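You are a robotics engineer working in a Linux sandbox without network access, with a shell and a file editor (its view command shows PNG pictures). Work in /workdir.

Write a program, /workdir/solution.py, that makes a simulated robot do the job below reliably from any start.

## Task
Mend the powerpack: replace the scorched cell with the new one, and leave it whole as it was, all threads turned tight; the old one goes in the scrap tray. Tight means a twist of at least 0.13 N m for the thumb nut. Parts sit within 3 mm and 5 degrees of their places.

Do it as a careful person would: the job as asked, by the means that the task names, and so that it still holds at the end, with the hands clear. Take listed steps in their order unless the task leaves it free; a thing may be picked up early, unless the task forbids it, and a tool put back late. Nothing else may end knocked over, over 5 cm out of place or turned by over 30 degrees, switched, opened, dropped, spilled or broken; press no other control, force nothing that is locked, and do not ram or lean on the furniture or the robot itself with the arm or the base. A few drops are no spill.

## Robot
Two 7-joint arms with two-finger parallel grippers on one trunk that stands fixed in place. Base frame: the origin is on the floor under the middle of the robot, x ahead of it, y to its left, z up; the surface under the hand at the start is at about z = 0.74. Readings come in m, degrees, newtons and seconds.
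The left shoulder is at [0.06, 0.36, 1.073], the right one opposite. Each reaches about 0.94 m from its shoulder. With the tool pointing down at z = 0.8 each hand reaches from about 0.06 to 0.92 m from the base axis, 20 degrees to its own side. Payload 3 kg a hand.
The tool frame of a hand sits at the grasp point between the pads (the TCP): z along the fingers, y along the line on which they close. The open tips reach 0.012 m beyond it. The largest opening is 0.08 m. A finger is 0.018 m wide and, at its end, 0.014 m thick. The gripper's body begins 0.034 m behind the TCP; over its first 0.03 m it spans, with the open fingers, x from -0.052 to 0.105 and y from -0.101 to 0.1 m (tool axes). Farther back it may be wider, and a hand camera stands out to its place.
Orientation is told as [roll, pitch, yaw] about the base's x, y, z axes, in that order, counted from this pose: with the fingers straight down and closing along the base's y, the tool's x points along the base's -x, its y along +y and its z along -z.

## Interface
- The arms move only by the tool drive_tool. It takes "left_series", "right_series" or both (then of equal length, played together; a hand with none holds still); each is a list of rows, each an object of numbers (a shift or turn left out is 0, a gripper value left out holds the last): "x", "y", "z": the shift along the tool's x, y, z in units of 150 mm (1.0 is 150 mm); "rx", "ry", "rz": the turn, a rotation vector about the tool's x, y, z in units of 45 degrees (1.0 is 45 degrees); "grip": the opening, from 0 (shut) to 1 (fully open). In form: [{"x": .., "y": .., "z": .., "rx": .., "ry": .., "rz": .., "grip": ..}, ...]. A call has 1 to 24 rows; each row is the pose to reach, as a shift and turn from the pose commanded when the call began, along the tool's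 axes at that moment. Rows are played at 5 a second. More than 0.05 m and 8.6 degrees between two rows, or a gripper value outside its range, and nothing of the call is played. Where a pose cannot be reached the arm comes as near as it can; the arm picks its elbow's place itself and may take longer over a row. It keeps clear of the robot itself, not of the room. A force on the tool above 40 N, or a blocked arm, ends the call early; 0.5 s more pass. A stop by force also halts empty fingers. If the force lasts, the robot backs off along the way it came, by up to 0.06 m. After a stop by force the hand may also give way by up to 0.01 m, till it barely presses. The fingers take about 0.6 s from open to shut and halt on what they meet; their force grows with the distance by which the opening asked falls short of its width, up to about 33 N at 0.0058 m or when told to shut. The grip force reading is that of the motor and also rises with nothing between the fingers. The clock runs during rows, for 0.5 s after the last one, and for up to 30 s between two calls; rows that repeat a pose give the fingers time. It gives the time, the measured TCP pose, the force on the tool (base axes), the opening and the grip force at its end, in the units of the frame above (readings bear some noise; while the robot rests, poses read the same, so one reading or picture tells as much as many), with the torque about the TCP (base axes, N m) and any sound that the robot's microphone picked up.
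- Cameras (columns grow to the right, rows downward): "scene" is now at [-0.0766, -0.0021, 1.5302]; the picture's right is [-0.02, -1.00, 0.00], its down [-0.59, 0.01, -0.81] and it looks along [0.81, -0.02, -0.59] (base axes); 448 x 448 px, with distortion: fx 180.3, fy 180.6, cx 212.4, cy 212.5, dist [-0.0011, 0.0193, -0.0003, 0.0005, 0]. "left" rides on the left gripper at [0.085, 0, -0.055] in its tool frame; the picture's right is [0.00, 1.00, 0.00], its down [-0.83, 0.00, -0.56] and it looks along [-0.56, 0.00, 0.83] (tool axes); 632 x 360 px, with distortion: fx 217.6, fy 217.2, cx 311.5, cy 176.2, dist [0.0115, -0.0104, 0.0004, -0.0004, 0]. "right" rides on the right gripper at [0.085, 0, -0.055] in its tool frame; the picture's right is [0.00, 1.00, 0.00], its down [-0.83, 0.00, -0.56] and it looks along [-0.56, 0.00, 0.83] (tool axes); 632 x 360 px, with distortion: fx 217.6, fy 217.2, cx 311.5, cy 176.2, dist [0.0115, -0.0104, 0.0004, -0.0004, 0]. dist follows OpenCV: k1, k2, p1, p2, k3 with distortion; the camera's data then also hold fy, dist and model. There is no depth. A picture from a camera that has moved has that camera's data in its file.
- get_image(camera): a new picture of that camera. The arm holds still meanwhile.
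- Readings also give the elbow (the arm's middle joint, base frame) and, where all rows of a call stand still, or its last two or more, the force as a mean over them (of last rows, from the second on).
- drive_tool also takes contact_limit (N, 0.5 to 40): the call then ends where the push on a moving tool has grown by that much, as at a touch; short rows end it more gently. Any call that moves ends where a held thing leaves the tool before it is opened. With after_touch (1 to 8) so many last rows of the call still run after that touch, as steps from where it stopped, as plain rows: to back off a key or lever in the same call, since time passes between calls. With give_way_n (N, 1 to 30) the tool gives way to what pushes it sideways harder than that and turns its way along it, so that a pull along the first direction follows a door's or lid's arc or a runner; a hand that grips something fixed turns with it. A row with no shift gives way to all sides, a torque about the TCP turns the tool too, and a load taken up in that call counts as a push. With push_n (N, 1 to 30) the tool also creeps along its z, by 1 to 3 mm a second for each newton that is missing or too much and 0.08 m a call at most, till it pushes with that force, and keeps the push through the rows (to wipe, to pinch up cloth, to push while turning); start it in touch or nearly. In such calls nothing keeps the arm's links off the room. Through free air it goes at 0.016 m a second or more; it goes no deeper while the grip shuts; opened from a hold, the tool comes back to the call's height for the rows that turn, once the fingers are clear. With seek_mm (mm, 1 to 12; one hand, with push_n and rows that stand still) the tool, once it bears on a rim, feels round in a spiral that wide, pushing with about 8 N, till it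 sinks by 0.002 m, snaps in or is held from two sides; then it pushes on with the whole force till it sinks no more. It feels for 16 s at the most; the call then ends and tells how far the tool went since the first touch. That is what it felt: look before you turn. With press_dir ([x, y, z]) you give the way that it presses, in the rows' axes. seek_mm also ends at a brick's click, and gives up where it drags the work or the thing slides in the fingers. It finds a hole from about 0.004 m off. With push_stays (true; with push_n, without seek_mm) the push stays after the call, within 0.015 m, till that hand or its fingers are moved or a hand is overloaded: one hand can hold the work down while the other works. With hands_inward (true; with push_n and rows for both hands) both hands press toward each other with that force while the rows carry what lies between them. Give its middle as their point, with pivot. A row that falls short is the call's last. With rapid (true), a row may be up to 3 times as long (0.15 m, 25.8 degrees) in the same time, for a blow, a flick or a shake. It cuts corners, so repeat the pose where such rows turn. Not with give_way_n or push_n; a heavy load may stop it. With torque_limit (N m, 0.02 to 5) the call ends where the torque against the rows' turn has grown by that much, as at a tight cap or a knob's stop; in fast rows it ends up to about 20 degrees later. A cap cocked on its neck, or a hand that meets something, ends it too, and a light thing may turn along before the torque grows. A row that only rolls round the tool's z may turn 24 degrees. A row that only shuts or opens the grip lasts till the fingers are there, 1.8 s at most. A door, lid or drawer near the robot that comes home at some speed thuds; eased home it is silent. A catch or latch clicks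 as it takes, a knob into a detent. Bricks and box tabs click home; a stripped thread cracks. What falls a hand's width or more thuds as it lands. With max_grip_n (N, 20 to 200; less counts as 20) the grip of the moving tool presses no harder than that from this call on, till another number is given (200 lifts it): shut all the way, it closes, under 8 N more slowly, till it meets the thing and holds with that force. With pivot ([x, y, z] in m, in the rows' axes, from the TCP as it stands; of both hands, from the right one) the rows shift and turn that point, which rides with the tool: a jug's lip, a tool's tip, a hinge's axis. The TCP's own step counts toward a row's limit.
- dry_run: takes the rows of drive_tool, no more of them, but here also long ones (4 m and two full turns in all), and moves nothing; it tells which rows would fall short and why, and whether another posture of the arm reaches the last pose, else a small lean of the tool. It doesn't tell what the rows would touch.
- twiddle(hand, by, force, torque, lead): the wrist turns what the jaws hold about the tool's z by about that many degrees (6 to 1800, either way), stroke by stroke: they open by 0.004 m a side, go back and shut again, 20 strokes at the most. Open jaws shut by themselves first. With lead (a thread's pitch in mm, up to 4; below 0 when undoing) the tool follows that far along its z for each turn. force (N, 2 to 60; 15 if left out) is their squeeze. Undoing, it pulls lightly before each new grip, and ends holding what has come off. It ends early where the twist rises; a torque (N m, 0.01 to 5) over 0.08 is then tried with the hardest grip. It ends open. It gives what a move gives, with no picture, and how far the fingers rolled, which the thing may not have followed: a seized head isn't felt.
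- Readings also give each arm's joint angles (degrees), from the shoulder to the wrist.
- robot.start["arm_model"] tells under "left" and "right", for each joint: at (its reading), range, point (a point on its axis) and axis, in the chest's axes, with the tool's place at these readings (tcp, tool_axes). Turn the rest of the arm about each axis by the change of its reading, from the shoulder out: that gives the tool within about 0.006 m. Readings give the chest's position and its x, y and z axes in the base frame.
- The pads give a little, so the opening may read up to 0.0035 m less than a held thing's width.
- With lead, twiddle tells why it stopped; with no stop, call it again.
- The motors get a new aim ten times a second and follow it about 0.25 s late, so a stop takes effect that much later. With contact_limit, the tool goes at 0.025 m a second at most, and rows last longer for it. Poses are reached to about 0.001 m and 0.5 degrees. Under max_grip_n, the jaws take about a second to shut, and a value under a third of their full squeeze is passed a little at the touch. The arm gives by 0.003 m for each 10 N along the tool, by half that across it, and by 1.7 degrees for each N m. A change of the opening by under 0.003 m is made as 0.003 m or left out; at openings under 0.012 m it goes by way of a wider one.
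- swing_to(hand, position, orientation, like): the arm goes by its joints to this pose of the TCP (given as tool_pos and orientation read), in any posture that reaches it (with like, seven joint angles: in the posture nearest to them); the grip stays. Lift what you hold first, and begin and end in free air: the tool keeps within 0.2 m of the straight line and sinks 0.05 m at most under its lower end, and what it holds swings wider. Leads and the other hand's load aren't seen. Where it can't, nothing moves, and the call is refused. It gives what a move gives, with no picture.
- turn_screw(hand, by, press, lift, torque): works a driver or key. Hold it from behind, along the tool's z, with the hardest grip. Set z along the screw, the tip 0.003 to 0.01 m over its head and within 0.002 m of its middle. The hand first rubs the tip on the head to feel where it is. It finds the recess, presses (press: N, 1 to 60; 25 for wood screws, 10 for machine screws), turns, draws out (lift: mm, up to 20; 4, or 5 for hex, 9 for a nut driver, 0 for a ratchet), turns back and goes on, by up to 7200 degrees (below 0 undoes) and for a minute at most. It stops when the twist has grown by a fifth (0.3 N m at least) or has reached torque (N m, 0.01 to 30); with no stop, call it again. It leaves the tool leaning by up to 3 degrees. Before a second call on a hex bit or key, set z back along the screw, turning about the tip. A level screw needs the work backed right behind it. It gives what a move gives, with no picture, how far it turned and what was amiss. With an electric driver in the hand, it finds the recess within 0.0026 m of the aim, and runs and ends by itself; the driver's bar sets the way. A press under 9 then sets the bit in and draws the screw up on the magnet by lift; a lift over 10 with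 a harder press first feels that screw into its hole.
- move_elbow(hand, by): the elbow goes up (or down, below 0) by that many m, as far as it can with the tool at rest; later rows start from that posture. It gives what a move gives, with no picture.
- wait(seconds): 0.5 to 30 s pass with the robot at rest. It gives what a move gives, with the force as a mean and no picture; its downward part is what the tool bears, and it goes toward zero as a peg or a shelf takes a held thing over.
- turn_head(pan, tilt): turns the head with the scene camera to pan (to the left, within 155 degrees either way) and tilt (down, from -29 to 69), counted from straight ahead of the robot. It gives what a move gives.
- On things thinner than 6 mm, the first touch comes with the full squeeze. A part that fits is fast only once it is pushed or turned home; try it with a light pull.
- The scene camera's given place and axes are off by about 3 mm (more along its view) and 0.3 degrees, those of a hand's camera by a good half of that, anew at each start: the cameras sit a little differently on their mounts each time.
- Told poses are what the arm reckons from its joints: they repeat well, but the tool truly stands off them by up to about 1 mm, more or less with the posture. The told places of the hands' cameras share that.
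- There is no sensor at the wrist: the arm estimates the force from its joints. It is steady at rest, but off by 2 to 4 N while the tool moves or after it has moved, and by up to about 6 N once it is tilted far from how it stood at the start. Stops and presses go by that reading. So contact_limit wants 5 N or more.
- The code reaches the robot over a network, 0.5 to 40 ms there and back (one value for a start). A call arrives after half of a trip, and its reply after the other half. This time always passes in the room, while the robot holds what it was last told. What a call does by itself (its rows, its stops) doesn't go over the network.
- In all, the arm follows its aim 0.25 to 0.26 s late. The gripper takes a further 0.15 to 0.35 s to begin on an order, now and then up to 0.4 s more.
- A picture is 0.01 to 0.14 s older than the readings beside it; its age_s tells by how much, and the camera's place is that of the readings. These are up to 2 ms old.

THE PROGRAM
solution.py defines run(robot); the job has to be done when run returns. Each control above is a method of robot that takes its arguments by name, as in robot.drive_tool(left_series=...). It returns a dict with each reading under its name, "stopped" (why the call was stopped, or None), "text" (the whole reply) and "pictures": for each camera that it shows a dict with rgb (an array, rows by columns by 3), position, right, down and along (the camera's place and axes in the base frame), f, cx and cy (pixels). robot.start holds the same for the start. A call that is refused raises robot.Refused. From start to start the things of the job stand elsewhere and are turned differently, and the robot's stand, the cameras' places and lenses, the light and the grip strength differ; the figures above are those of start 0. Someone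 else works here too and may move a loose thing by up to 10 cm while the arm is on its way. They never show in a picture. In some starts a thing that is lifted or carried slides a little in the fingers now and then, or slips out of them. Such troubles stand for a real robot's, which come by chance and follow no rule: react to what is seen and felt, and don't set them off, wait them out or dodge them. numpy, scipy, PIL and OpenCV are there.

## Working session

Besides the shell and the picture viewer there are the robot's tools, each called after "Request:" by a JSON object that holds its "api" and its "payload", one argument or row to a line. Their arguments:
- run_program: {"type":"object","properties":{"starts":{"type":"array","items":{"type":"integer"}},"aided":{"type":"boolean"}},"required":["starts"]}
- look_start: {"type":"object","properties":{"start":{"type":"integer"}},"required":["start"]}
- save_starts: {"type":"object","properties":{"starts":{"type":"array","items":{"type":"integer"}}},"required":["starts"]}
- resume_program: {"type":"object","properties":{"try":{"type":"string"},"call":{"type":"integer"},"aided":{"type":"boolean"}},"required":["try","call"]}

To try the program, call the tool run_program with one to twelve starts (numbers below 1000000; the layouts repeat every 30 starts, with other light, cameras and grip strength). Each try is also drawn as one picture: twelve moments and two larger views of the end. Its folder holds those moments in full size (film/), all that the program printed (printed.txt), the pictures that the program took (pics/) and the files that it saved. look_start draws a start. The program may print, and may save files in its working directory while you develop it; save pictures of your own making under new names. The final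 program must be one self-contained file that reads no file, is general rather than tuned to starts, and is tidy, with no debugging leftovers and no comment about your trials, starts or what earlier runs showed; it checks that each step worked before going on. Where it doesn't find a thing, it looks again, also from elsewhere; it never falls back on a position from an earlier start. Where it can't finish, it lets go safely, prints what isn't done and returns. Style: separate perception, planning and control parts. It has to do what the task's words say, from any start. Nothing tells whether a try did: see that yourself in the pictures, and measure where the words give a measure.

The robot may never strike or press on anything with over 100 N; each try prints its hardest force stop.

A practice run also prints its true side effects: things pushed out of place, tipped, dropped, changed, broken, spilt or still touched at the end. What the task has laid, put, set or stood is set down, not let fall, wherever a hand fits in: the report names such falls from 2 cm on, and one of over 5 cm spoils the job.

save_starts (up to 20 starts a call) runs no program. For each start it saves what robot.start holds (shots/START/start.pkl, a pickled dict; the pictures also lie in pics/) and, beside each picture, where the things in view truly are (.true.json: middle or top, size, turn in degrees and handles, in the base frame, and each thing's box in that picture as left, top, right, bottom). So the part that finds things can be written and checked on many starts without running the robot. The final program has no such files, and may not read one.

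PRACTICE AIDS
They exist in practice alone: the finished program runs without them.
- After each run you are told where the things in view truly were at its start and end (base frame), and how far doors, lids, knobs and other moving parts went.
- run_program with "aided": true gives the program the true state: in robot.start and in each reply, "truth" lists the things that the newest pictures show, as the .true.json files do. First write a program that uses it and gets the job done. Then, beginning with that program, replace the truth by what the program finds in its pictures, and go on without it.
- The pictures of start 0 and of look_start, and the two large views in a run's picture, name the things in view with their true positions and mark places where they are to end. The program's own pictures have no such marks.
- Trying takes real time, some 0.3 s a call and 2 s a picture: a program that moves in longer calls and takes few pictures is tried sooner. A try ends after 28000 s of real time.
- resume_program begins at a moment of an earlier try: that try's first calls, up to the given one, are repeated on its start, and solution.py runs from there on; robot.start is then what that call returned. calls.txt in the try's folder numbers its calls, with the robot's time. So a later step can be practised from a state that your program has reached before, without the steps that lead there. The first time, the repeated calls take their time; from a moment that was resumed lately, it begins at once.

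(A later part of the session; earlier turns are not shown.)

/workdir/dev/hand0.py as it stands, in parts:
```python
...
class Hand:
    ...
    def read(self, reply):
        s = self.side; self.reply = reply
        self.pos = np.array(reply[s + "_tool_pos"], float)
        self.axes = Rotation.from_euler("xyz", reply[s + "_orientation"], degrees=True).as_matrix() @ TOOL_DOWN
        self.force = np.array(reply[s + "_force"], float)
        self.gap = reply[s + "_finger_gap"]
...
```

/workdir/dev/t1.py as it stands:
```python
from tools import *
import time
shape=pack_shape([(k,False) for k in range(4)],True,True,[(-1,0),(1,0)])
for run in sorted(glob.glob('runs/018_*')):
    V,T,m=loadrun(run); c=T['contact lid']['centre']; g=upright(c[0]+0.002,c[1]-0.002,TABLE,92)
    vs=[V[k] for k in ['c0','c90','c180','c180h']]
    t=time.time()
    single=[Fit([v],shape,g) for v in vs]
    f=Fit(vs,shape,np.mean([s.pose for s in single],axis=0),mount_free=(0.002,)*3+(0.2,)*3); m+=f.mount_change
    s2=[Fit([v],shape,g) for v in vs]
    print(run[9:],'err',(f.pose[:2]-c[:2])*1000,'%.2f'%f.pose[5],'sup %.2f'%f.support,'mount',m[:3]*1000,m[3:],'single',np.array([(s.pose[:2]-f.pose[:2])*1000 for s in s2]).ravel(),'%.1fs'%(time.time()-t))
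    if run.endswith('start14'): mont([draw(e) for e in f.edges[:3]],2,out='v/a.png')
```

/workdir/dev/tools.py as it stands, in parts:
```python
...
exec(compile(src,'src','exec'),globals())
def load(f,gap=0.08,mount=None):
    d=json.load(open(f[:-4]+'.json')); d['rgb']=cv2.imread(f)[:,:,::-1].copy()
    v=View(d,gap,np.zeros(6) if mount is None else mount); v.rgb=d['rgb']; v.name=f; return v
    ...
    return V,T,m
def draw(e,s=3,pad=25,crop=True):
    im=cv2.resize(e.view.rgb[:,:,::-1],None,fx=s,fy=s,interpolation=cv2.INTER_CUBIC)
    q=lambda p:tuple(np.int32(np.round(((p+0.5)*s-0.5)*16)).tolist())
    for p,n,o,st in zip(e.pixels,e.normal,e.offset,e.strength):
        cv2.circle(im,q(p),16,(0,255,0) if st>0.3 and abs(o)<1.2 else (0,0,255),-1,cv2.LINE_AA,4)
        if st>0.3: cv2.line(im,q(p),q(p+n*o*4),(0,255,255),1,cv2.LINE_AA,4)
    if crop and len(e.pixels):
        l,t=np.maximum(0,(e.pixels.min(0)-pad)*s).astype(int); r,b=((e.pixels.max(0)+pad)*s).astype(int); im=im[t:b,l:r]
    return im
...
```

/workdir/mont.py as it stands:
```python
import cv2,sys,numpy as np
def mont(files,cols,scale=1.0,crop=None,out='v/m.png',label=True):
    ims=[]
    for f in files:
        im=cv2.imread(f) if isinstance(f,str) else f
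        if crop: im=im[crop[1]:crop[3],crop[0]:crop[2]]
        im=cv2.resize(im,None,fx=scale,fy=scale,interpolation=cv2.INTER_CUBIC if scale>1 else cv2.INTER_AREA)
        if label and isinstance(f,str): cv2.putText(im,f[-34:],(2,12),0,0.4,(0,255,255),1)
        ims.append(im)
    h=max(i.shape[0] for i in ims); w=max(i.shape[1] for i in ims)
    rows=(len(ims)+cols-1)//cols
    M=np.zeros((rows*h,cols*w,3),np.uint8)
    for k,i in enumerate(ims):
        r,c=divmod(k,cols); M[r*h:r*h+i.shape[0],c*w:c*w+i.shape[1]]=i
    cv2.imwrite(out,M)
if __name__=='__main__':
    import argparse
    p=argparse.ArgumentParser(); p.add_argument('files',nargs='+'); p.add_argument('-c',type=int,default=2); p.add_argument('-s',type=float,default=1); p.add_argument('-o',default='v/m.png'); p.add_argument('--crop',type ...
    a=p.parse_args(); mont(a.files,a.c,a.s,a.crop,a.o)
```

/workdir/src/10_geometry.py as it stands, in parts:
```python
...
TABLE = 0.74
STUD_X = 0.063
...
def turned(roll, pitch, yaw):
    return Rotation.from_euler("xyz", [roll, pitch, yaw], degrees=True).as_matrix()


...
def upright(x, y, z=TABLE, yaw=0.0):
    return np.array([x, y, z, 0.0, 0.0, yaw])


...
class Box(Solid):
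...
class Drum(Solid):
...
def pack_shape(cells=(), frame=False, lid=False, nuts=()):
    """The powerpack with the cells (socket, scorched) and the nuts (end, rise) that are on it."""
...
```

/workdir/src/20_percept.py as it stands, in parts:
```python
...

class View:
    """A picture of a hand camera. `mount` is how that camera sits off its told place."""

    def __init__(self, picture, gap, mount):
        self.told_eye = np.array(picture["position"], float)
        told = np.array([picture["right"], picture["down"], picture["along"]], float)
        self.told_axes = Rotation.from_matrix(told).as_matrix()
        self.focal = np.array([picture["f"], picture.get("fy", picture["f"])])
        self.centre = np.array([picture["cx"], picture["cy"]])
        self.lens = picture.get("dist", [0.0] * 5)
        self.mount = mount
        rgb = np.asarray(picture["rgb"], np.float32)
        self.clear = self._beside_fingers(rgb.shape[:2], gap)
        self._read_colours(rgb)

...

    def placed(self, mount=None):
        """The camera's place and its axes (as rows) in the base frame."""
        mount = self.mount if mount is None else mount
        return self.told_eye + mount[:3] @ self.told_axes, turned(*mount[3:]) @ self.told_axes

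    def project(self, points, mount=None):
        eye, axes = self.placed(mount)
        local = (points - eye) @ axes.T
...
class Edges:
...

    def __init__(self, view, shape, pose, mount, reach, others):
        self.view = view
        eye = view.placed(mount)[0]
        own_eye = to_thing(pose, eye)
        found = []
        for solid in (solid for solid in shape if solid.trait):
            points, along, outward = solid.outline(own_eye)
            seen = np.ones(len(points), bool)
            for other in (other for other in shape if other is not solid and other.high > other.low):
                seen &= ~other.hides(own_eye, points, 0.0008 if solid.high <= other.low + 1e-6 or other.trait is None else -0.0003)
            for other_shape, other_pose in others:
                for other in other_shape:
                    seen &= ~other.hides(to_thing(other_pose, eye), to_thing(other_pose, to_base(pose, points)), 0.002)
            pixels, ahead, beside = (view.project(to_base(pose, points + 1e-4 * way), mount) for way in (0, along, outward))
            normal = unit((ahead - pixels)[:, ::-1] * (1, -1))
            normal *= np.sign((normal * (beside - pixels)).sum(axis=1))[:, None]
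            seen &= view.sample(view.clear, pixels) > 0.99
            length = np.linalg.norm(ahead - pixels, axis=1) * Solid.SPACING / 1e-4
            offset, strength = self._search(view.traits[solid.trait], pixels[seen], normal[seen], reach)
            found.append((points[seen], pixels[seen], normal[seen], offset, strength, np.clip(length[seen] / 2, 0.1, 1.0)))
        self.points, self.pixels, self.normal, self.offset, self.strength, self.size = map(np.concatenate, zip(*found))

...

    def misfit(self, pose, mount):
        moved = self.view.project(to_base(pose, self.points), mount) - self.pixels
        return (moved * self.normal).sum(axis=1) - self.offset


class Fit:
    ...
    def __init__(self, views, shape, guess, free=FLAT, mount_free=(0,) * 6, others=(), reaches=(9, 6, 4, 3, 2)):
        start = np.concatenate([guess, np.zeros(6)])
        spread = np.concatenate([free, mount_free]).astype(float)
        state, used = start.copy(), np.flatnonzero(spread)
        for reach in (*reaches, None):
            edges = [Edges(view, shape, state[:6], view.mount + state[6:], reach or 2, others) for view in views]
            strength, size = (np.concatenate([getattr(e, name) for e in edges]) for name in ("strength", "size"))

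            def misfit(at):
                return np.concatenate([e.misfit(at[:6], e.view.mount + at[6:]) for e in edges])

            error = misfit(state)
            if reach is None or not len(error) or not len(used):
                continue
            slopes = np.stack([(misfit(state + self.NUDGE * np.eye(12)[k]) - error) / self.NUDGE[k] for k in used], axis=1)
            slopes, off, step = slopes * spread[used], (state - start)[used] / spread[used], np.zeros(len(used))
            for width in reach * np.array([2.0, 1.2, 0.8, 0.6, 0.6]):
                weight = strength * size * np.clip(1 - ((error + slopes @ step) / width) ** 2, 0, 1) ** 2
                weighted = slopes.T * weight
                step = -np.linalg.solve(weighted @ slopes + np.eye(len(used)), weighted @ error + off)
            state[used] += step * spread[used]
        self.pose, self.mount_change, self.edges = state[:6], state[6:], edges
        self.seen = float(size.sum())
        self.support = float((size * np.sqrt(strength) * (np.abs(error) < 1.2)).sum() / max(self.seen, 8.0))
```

View /workdir/v/a.png

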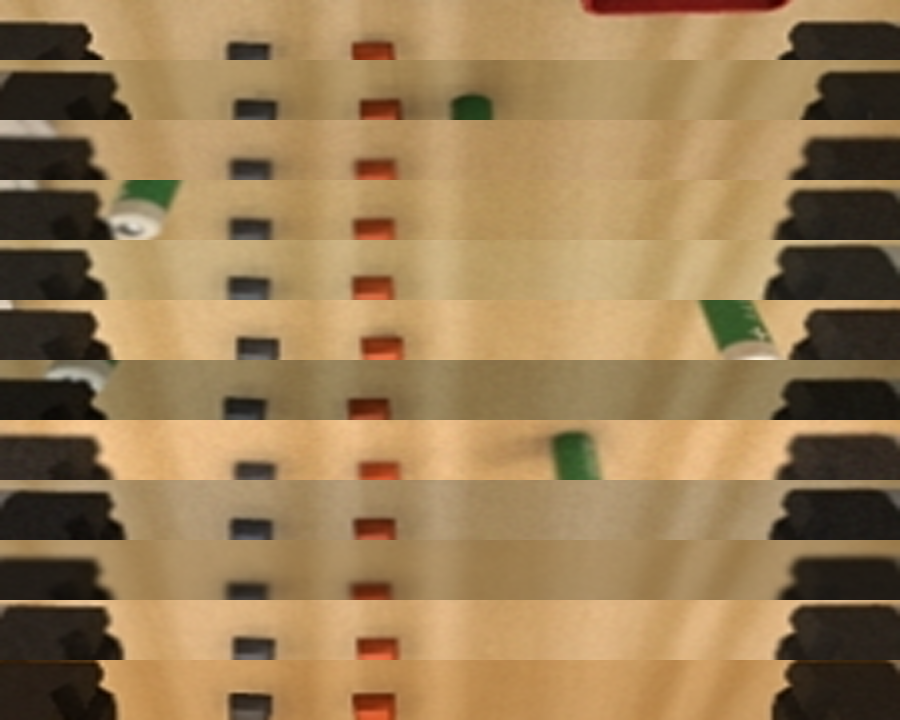

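```bash
cd /workdir; python3 - <<'E'
import re
p='src/20_percept.py'; s=open(p).read()
s=s.replace('''class View:
    """A picture of a hand camera. `mount` is how that camera sits off its told place."""

    def __init__(self, picture, gap, mount):
        self.told_eye = np.array(picture["position"], float)
''','''class Camera:
    """What is known of how a hand camera is off its told place: `mount` is a shift and a turn in its
    own axes, `drift` the shift of its told place against the told tool in the base frame."""

    PLACE = np.array([0.085, 0.0, -0.055])

    def __init__(self):
        self.mount, self.drift, self.count = np.zeros(6), np.zeros(3), 0

    def view(self, picture, tool_pos, tool_frame, gap):
        self.count += 1
        self.drift += (picture["position"] - (tool_pos + tool_frame @ self.PLACE) - self.drift) / self.count
        return View(self, picture, gap)


class View:
    """One picture of a hand camera."""

    def __init__(self, camera, picture, gap):
        self.camera = camera
        self.told_eye = np.array(picture["position"], float)
''')
s=s.replace("        self.mount = mount\n        rgb","        rgb")
s=s.replace('''    def placed(self, mount=None):
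        """The camera's place and its axes (as rows) in the base frame."""
        mount = self.mount if mount is None else mount
        return self.told_eye + mount[:3] @ self.told_axes, turned(*mount[3:]) @ self.told_axes

    def project(self, points, mount=None):
        eye, axes = self.placed(mount)''','''    def placed(self, change=0.0):
        """The camera's place and its axes (as rows) in the base frame, with a change of its mount."""
        mount = self.camera.mount + change
        return self.told_eye - self.camera.drift + mount[:3] @ self.told_axes, turned(*mount[3:]) @ self.told_axes

    def project(self, points, change=0.0):
        eye, axes = self.placed(change)''')
s=s.replace("pose, mount, reach, others):","pose, change, reach, others):").replace("view.placed(mount)[0]","view.placed(change)[0]").replace("1e-4 * way), mount)","1e-4 * way), change)")
s=s.replace("def misfit(self, pose, mount):","def misfit(self, pose, change):").replace("self.points), mount)","self.points), change)")
s=s.replace("view.mount + state[6:]","state[6:]").replace("e.view.mount + at[6:]","at[6:]")
open(p,'w').write(s)
p='dev/tools.py'; s=open(p).read()
a=s.index('def load(f'); b=s.index('def draw')
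s=s[:a]+'''def load(f,l,cam):
    d=json.load(open(f[:-4]+'.json')); d['rgb']=cv2.imread(f)[:,:,::-1].copy()
    v=cam.view(d,np.array(l['pos']),np.array(l['axes']),l['gap']); v.rgb=d['rgb']; v.name=f; v.log=l; return v
def loadrun(run):
    log=json.load(open(run+'/log.json')); fs=sorted(glob.glob(run+'/pics/*_right.png'))[1:]; cam=Camera(); V={}; T={}
    for f,l in zip(fs,log):
        V[l['tag']]=load(f,l,cam)
        for x in l['truth']: T[x['name']]=x
    return V,T,cam.mount
'''+s[b:]
open(p,'w').write(s)
E
python3 dev/t2.py; python3 dev/t1.py | cut -c1-90
```

```text
start0   [ 0.42  1.48  1.05 -7.24  1.25  0.75 -0.51 -5.55] [217.6 217.2] [311.5 176.2]
start12  [ 4.89 -0.21 -3.05 -3.34  1.64 -0.34 -0.31 -5.72] [217.6 217.2] [311.5 176.2]
start14  [ 3.9   2.64 -2.34 -8.09  2.12  1.28 -0.84 -4.52] [217.6 217.2] [311.5 176.2]
start19  [ 6.64 -0.06  1.63 -4.43  2.29  0.02  0.22 -5.95] [217.6 217.2] [311.5 176.2]
start2   [36.09 64.33  1.63 -2.67  1.25  0.9  -1.18 -4.55] [217.6 217.2] [311.5 176.2]
start25  [  7.43  -0.61   0.55 -10.87   3.08  -0.29   0.5   -6.01] [217.6 217.2] [311.5 176.2]
start28  [ 0.47  1.85 -0.28 -4.95  0.74  0.77 -1.26 -5.73] [217.6 217.2] [311.5 176.2]
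start3   [ 2.14  1.91  0.8  -4.09  0.84  0.69 -0.03 -5.65] [217.6 217.2] [311.5 176.2]
start5   [ 4.56  0.84  0.48  0.37  1.45  0.22 -0.07 -5.06] [217.6 217.2] [311.5 176.2]
start7   [ 1.08  0.51 -0.47 -6.31  0.72 -0.08 -0.46 -6.21] [217.6 217.2] [311.5 176.2]
start8   [ 6.31  0.53 -1.98 -2.87  1.43  0.01 -0.88 -5.3 ] [217.6 217.2] [311.5 176.2]
start9   [ 8.36 -5.34 -0.08 -5.57  1.2   0.89  0.16 -5.75] [217.6 217.2] [311.5 176.2]
[ 6.86  5.66 -0.17 -5.    1.5   0.4  -0.39 -5.5 ] [ 9.19 17.8   1.48  2.8   0.67  0.52  0.54  0.52]
start0 err [ 0.13 -0.08] 89.96 sup 0.84 mount [0.38 0.47 0.97] [-0.3  -0.14 -0.15] single 
start12 err [0.12 0.32] 90.07 sup 0.85 mount [-2.18  1.98  1.09] [-0.16 -0.01 -0.06] singl
start14 err [-0.08  0.42] 89.68 sup 0.85 mount [-0.62  1.72  1.9 ] [-0.25 -0.03 -0.36] sin
start19 err [-0.67  0.51] 90.09 sup 0.85 mount [ 0.24  2.31 -0.97] [-0.31 -0.19  0.07] sin
start2 err [ 0.13 -0.15] 89.70 sup 0.85 mount [ 1.07  2.49 -0.79] [-0.35 -0.16 -0.66] sing
start25 err [-0.66  0.46] 90.46 sup 0.87 mount [-0.12  2.96  2.38] [-0.32 -0.07  0.05] sin
start28 err [ 0.61 -1.04] 89.48 sup 0.84 mount [-0.24  0.46 -0.38] [-0.37 -0.34 -0.2 ] sin
start3 err [-0.47  0.9 ] 89.81 sup 0.84 mount [ 0.2   1.02 -0.59] [-0.31 -0.08 -0.32] sing
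start5 err [ 0.36 -0.11] 89.91 sup 0.82 mount [-0.13  0.86 -3.33] [-0.14 -0.22 -0.15] sing
start7 err [ 0.41 -0.02] 89.96 sup 0.80 mount [-0.23  0.82 -0.11] [-0.37 -0.14 -0.13] sing
start8 err [0.26 0.17] 90.05 sup 0.86 mount [-0.94  2.44 -1.69] [-0.33 -0.19 -0.15] single
start9 err [-0.07  0.71] 89.97 sup 0.87 mount [-0.25  3.35 -0.9 ] [-0.28 -0.2  -0.17] sing
```

```bash
cd /workdir; python3 - <<'E'
p='src/10_geometry.py'; s=open(p).read()
s=s.replace('''    return Rotation.from_euler("xyz", [roll, pitch, yaw], degrees=True).as_matrix()
''','''    """The rotation by these angles about the base's x, y and z axes, in that order."""
    angles = np.radians([roll, pitch, yaw])
    (cr, cp, cy), (sr, sp, sy) = np.cos(angles), np.sin(angles)
    return np.array([[cy * cp, cy * sp * sr - sy * cr, cy * sp * cr + sy * sr],
                     [sy * cp, sy * sp * sr + cy * cr, sy * sp * cr - cy * sr],
                     [-sp, cp * sr, cp * cr]])
''')
open(p,'w').write(s)
E
cat > dev/t4.py <<'E'
from tools import *
import time
names=['du','dv','pL','pW','pz','lL','lW','llo','lhi','rnd','nr','nz','hr']
x=np.array([0,0,156,56,8,156,44,75,90,1.5,10.3,103,2.4]); st=np.array([.4,.4,.6,.4,.5,.5,.3,.7,.4,.5,.2,.4,.2])
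def mk(x):
    d=dict(zip(names,x/1000)); s=pack_shape([(k,False) for k in range(4)],True)
    s[0]=Box(d['pL'],d['pW'],0,d['pz'],'pale',rim=True)
    s+=[Box(d['lL'],d['lW'],d['llo'],d['lhi'],'dark',rounding=d['rnd'])]
    for e in (-1,1): s+=[Drum(e*STUD_X,d['nr'],0.09,d['nz'],'pale',rim=True),Drum(e*STUD_X,d['hr'],d['nz'],d['nz'],'dark',rim=True)]
    return s
R=[]
for run in sorted(glob.glob('runs/018_*')):
    V,T,m=loadrun(run); c=T['contact lid']['centre']; g=upright(c[0],c[1],TABLE,90)
    vs=[V[k] for k in ['c0','c90','c180','c180h']]
    f=Fit(vs,mk(x),g,mount_free=(0.002,)*3+(0.2,)*3); m+=f.mount_change; R.append((vs,f.pose,m,vs[0].centre.copy()))
def cost(x,show=False):
    tot=0; s=mk(x); M=[]
    for vs,p,m,c0 in R:
        for v in vs: v.centre=c0+x[:2]
        f=Fit(vs,s,p,mount_free=(0.004,)*3+(0.5,)*3,reaches=(2,)); mm=m+f.mount_change; M.append(mm)
        w=np.concatenate([e.strength*e.size for e in f.edges]); o=np.concatenate([e.offset for e in f.edges])
        tot+=(w*np.minimum(o*o,1.0)).sum()/w.sum()*1000+((mm[:3]/0.0017)**2).sum()*0.3+((mm[3:]/0.17)**2).sum()*0.3
        if show: m+=f.mount_change; p[:]=f.pose
    if show: M=np.array(M)*[1000,1000,1000,1,1,1]; print('cost',tot/12,'mount mean',M.mean(0),'sd',M.std(0))
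    return tot/12
for sweep in range(4):
    c=cost(x,True)
    for k in range(len(x)):
        if names[k] in ('lhi',): continue
        e=np.eye(len(x))[k]*st[k]; a,b=cost(x-e),cost(x+e); cv=a+b-2*c
        t=np.clip((a-b)/2/cv,-2,2) if cv>0 else np.sign(a-b)
        n=cost(x+t*e)
        if n<c: x=x+t*e; c=n
    print(dict(zip(names,x.round(2).tolist())),flush=True)
cost(x,True)
E
time python3 dev/t4.py
```

```text
cost 282.70115297716427 mount mean [-0.4   1.8  -0.19 -0.31 -0.18 -0.28] sd [0.79 0.96 1.53 0.08 0.13 0.3 ]
{'du': -0.29, 'dv': -0.79, 'pL': 155.4, 'pW': 55.2, 'pz': 7.5, 'lL': 156.29, 'lW': 43.64, 'llo': 75.0, 'lhi': 90.0, 'rnd': 1.66, 'nr': 10.25, 'nz': 103.1, 'hr': 2.63}
cost 206.33518709021348 mount mean [-0.17  1.24  0.09 -0.32 -0.06 -0.17] sd [0.81 0.98 1.51 0.06 0.13 0.27]
{'du': -0.29, 'dv': -1.59, 'pL': 154.2, 'pW': 55.2, 'pz': 7.86, 'lL': 156.34, 'lW': 43.82, 'llo': 74.3, 'lhi': 90.0, 'rnd': 1.66, 'nr': 10.25, 'nz': 103.13, 'hr': 2.58}
cost 190.15349660840218 mount mean [-0.11  1.06  0.13 -0.44 -0.04 -0.15] sd [0.85 0.99 1.51 0.07 0.13 0.26]
{'du': -0.29, 'dv': -1.59, 'pL': 154.2, 'pW': 54.65, 'pz': 8.08, 'lL': 156.19, 'lW': 44.13, 'llo': 74.1, 'lhi': 90.0, 'rnd': 1.88, 'nr': 10.23, 'nz': 103.11, 'hr': 2.59}
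cost 174.54551594039415 mount mean [-0.11  0.81  0.14 -0.33 -0.04 -0.15] sd [0.84 0.98 1.51 0.07 0.13 0.26]
{'du': -0.29, 'dv': -1.25, 'pL': 153.9, 'pW': 54.54, 'pz': 8.04, 'lL': 156.31, 'lW': 44.05, 'llo': 73.63, 'lhi': 90.0, 'rnd': 1.88, 'nr': 10.23, 'nz': 103.11, 'hr': 2.59}
cost 168.5892850955751 mount mean [-0.09  0.79  0.08 -0.23 -0.04 -0.14] sd [0.85 0.99 1.51 0.07 0.13 0.25]
real	5m25.587s
user	5m24.642s
sys	0m1.036s
```

```bash
cd /workdir && ls && ls src dev && cat src/00_head.py src/10_geometry.py
```

```text
dev
mont.py
pics
runs
shots
solution.py
src
start0
tab.py
v
dev:
base.py
c1.py
e1.py
e10.py
e11.py
e2.py
e3.py
e4.py
e5.py
e6.py
e7.py
e8.py
e9.py
hand0.py
t1.py
t2.py
t3.py
t4.py
tools.py

src:
00_head.py
10_geometry.py
20_percept.py
"""Replace the scorched cell of the powerpack and close the pack again.

Parts of this file:
  geometry    sizes of the things, poses, the shape of the hand
  perception  finds the things in the pictures of the hand cameras
  planning    chooses free places and ways to hold the hand
  control     moves the arms and works the fingers
  the job     the steps in their order, each with its check
"""

import cv2
import numpy as np
from scipy import ndimage
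from scipy.spatial.transform import Rotation

# ======================================================================== geometry
# Lengths are in m and angles in degrees. A thing's pose is [x, y, z, roll, pitch, yaw]; its own
# frame has its origin in the middle of its underside and x along its length. A hand's pose is
# [x, y, z, yaw, pitch].

TABLE = 0.74
STUD_X = 0.063
STUD_TOP = 0.099
SOCKET_X = (-0.0338, -0.0113, 0.0113, 0.0338)
SOCKET_FLOOR = 0.008
HOLDER_TOP = 0.030
CELL_RADIUS, CELL_LENGTH, CAP_LENGTH = 0.009, 0.066, 0.009
FRAME_SEAT, FRAME_HEIGHT = 0.066, 0.009
LID_SEAT, LID_HEIGHT = 0.075, 0.015
NUT_SEAT, NUT_HEIGHT, NUT_RADIUS = 0.090, 0.013, 0.0105
TRAY_FLOOR = 0.004
THREAD_PITCH, THREAD_LENGTH = 0.0008, 0.005

TOOL_DOWN = np.diag([-1.0, 1.0, -1.0])
FULL_OPENING = 0.08


def turned(roll, pitch, yaw):
    """The rotation by these angles about the base's x, y and z axes, in that order."""
    angles = np.radians([roll, pitch, yaw])
    (cr, cp, cy), (sr, sp, sy) = np.cos(angles), np.sin(angles)
    return np.array([[cy * cp, cy * sp * sr - sy * cr, cy * sp * cr + sy * sr],
                     [sy * cp, sy * sp * sr + cy * cr, sy * sp * cr - cy * sr],
                     [-sp, cp * sr, cp * cr]])


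def tool_axes(yaw, pitch=0.0):
    return turned(0.0, pitch, yaw) @ TOOL_DOWN


def to_base(pose, points):
    """Points given in a thing's own frame, in the base frame."""
    return np.asarray(points, float) @ turned(*pose[3:]).T + pose[:3]


def to_thing(pose, points):
    return (np.asarray(points, float) - pose[:3]) @ turned(*pose[3:])


def upright(x, y, z=TABLE, yaw=0.0):
    return np.array([x, y, z, 0.0, 0.0, yaw])


def unit(vectors):
    return vectors / np.maximum(np.linalg.norm(vectors, axis=-1, keepdims=True), 1e-12)


def nearest_turn(angle, wanted, period):
    """The angle, changed by whole periods so that it lies nearest to the wanted one."""
    return angle + period * np.round((wanted - angle) / period)


class Solid:
    """A part of a thing. Its `trait` is what it has more of than its surroundings in a picture
    (None: it only hides others); `rim` uses the edge of its top instead of its silhouette."""

    SPACING = 0.002

    def __init__(self, x, low, high, trait, rim):
        self.x, self.low, self.high, self.trait, self.rim = x, low, high, trait, rim

    @staticmethod
    def _span(start, ray, low, high):
        ray = np.where(np.abs(ray) < 1e-9, 1e-9, ray)
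        a, b = (low - start) / ray, (high - start) / ray
        return np.minimum(a, b), np.maximum(a, b)

    def hides(self, eye, points, margin):
        """Which points lie behind this solid, grown by the margin."""
        ray = points - eye
        enter, leave = self._span(eye[2], ray[:, 2], self.low - margin, self.high + margin)
        side_enter, side_leave = self._side_span(eye[:2] - (self.x, 0.0), ray[:, :2], margin)
        enter, leave = np.maximum(enter, side_enter), np.minimum(leave, side_leave)
        return (enter < leave) & (leave > 0) & (enter < 1 - 2 * abs(margin) / np.linalg.norm(ray, axis=1))


class Box(Solid):
    def __init__(self, length, width, low, high, trait, rim=False, rounding=0.0):
        super().__init__(0.0, low, high, trait, rim)
        self.half = np.array([length, width, high - low]) / 2
        self.rounding = rounding

    def _side_span(self, start, ray, margin):
        enter, leave = self._span(start, ray, -self.half[:2] - margin, self.half[:2] + margin)
        return enter.max(axis=1), leave.min(axis=1)

    def outline(self, eye):
        """Points of the outline as seen from the eye, its direction there and the way outward."""
        middle, core, axes = np.array([0.0, 0.0, (self.low + self.high) / 2]), self.half - self.rounding, np.eye(3)
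        strokes = []
        for along, a, b in ((0, 1, 2), (1, 0, 2), (2, 0, 1)):
            steps = np.arange(-core[along] + self.SPACING, core[along] - self.SPACING / 2, self.SPACING)
            for sign_a, sign_b in ((1, 1), (1, -1), (-1, 1), (-1, -1)):
                face_a, face_b = sign_a * axes[a], sign_b * axes[b]
                corner = middle + core * (face_a + face_b)
                if self.rim:
                    wanted, outward = b == 2 and sign_b > 0, face_a
                else:
                    wanted, outward = (face_a @ (eye - corner)) * (face_b @ (eye - corner)) < 0, face_a + face_b
                if wanted and len(steps):
                    points = corner + steps[:, None] * axes[along]
                    normal = unit(np.cross(axes[along], eye - points))
                    normal *= np.sign(normal @ outward)[:, None]
                    strokes.append((points + self.rounding * normal, np.tile(axes[along], (len(steps), 1)), normal))
        return [np.concatenate(column) for column in zip(*strokes)]


class Drum(Solid):
    def __init__(self, x, radius, low, high, trait, rim=False):
        super().__init__(x, low, high, trait, rim)
        self.radius = radius

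    def _side_span(self, start, ray, margin):
        a, b = np.maximum((ray ** 2).sum(axis=1), 1e-12), ray @ start
        root = np.sqrt(np.maximum(b * b - a * (start @ start - (self.radius + margin) ** 2), 0.0))
        return (-b - root) / a, (-b + root) / a

    def outline(self, eye):
        """Points of the outline as seen from the eye, its direction there and the way outward."""
        axis, up = np.array([self.x, 0.0, 0.0]), np.array([0.0, 0.0, 1.0])
        angle = np.linspace(0, 2 * np.pi, max(12, int(8 * self.radius / self.SPACING)), endpoint=False)
        spoke = np.stack([np.cos(angle), np.sin(angle), 0 * angle], axis=1)
        facing = spoke @ (eye - axis) > self.radius
        strokes = []
        for height, end_seen in ((self.high, eye[2] > self.high), (self.low, eye[2] < self.low)):
            wanted = np.full(len(angle), height == self.high) if self.rim else facing != end_seen
            strokes.append((axis + self.radius * spoke[wanted] + height * up, np.cross(up, spoke[wanted]), spoke[wanted]))
        distance = np.linalg.norm((eye - axis)[:2])
        if not self.rim and distance > self.radius:
            heights = np.arange(self.low + self.SPACING, self.high - self.SPACING / 2, self.SPACING)
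            for sign in (-1, 1):
                side = np.arctan2(eye[1], eye[0] - self.x) + sign * np.arccos(self.radius / distance)
                normal = np.tile([np.cos(side), np.sin(side), 0.0], (len(heights), 1))
                strokes.append((axis + self.radius * normal + heights[:, None] * up, np.tile(up, (len(heights), 1)), normal))
        return [np.concatenate(column) for column in zip(*strokes)]


def nut_shape(x=0.0, low=0.0):
    top = low + NUT_HEIGHT
    return [Drum(x, NUT_RADIUS - 0.0002, low, top, "pale", rim=True), Drum(x, 0.0024, top, top, "dark", rim=True)]


def cell_shape(x=0.0, low=0.0, scorched=False):
    neck = low + CELL_LENGTH - CAP_LENGTH
    return [Drum(x, CELL_RADIUS, low, neck, "dark" if scorched else "green"),
            Drum(x, CELL_RADIUS, neck, low + CELL_LENGTH, "dark" if scorched else "pale", rim=scorched)]


def frame_shape(low=0.0):
    return [Box(0.146, 0.034, low, low + FRAME_HEIGHT, "red")]


def lid_shape(low=0.0):
    return [Box(0.156, 0.044, low, low + LID_HEIGHT, "dark", rounding=0.0015)]


def tray_shape():
    return [Box(0.100, 0.075, 0.0, 0.025, "red", rim=True, rounding=0.001)]


def pack_shape(cells=(), frame=False, lid=False, nuts=()):
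    """The powerpack with the cells (socket, scorched) and the nuts (end, rise) that are on it."""
    solids = [Box(0.156, 0.056, 0.0, SOCKET_FLOOR, "pale", rim=True), Box(0.104, 0.030, SOCKET_FLOOR, HOLDER_TOP, "dark")]
    for end in (-1, 1):
        solids += [Drum(end * STUD_X, 0.0045, SOCKET_FLOOR, 0.045, None), Drum(end * STUD_X, 0.0025, 0.045, STUD_TOP, None)]
    for socket, scorched in cells:
        solids += cell_shape(SOCKET_X[socket], SOCKET_FLOOR, scorched)
    if frame:
        solids += frame_shape(FRAME_SEAT)
    if lid:
        solids += lid_shape(LID_SEAT)
    for end, rise in nuts:
        solids += nut_shape(end * STUD_X, NUT_SEAT + rise)
    return solids
```

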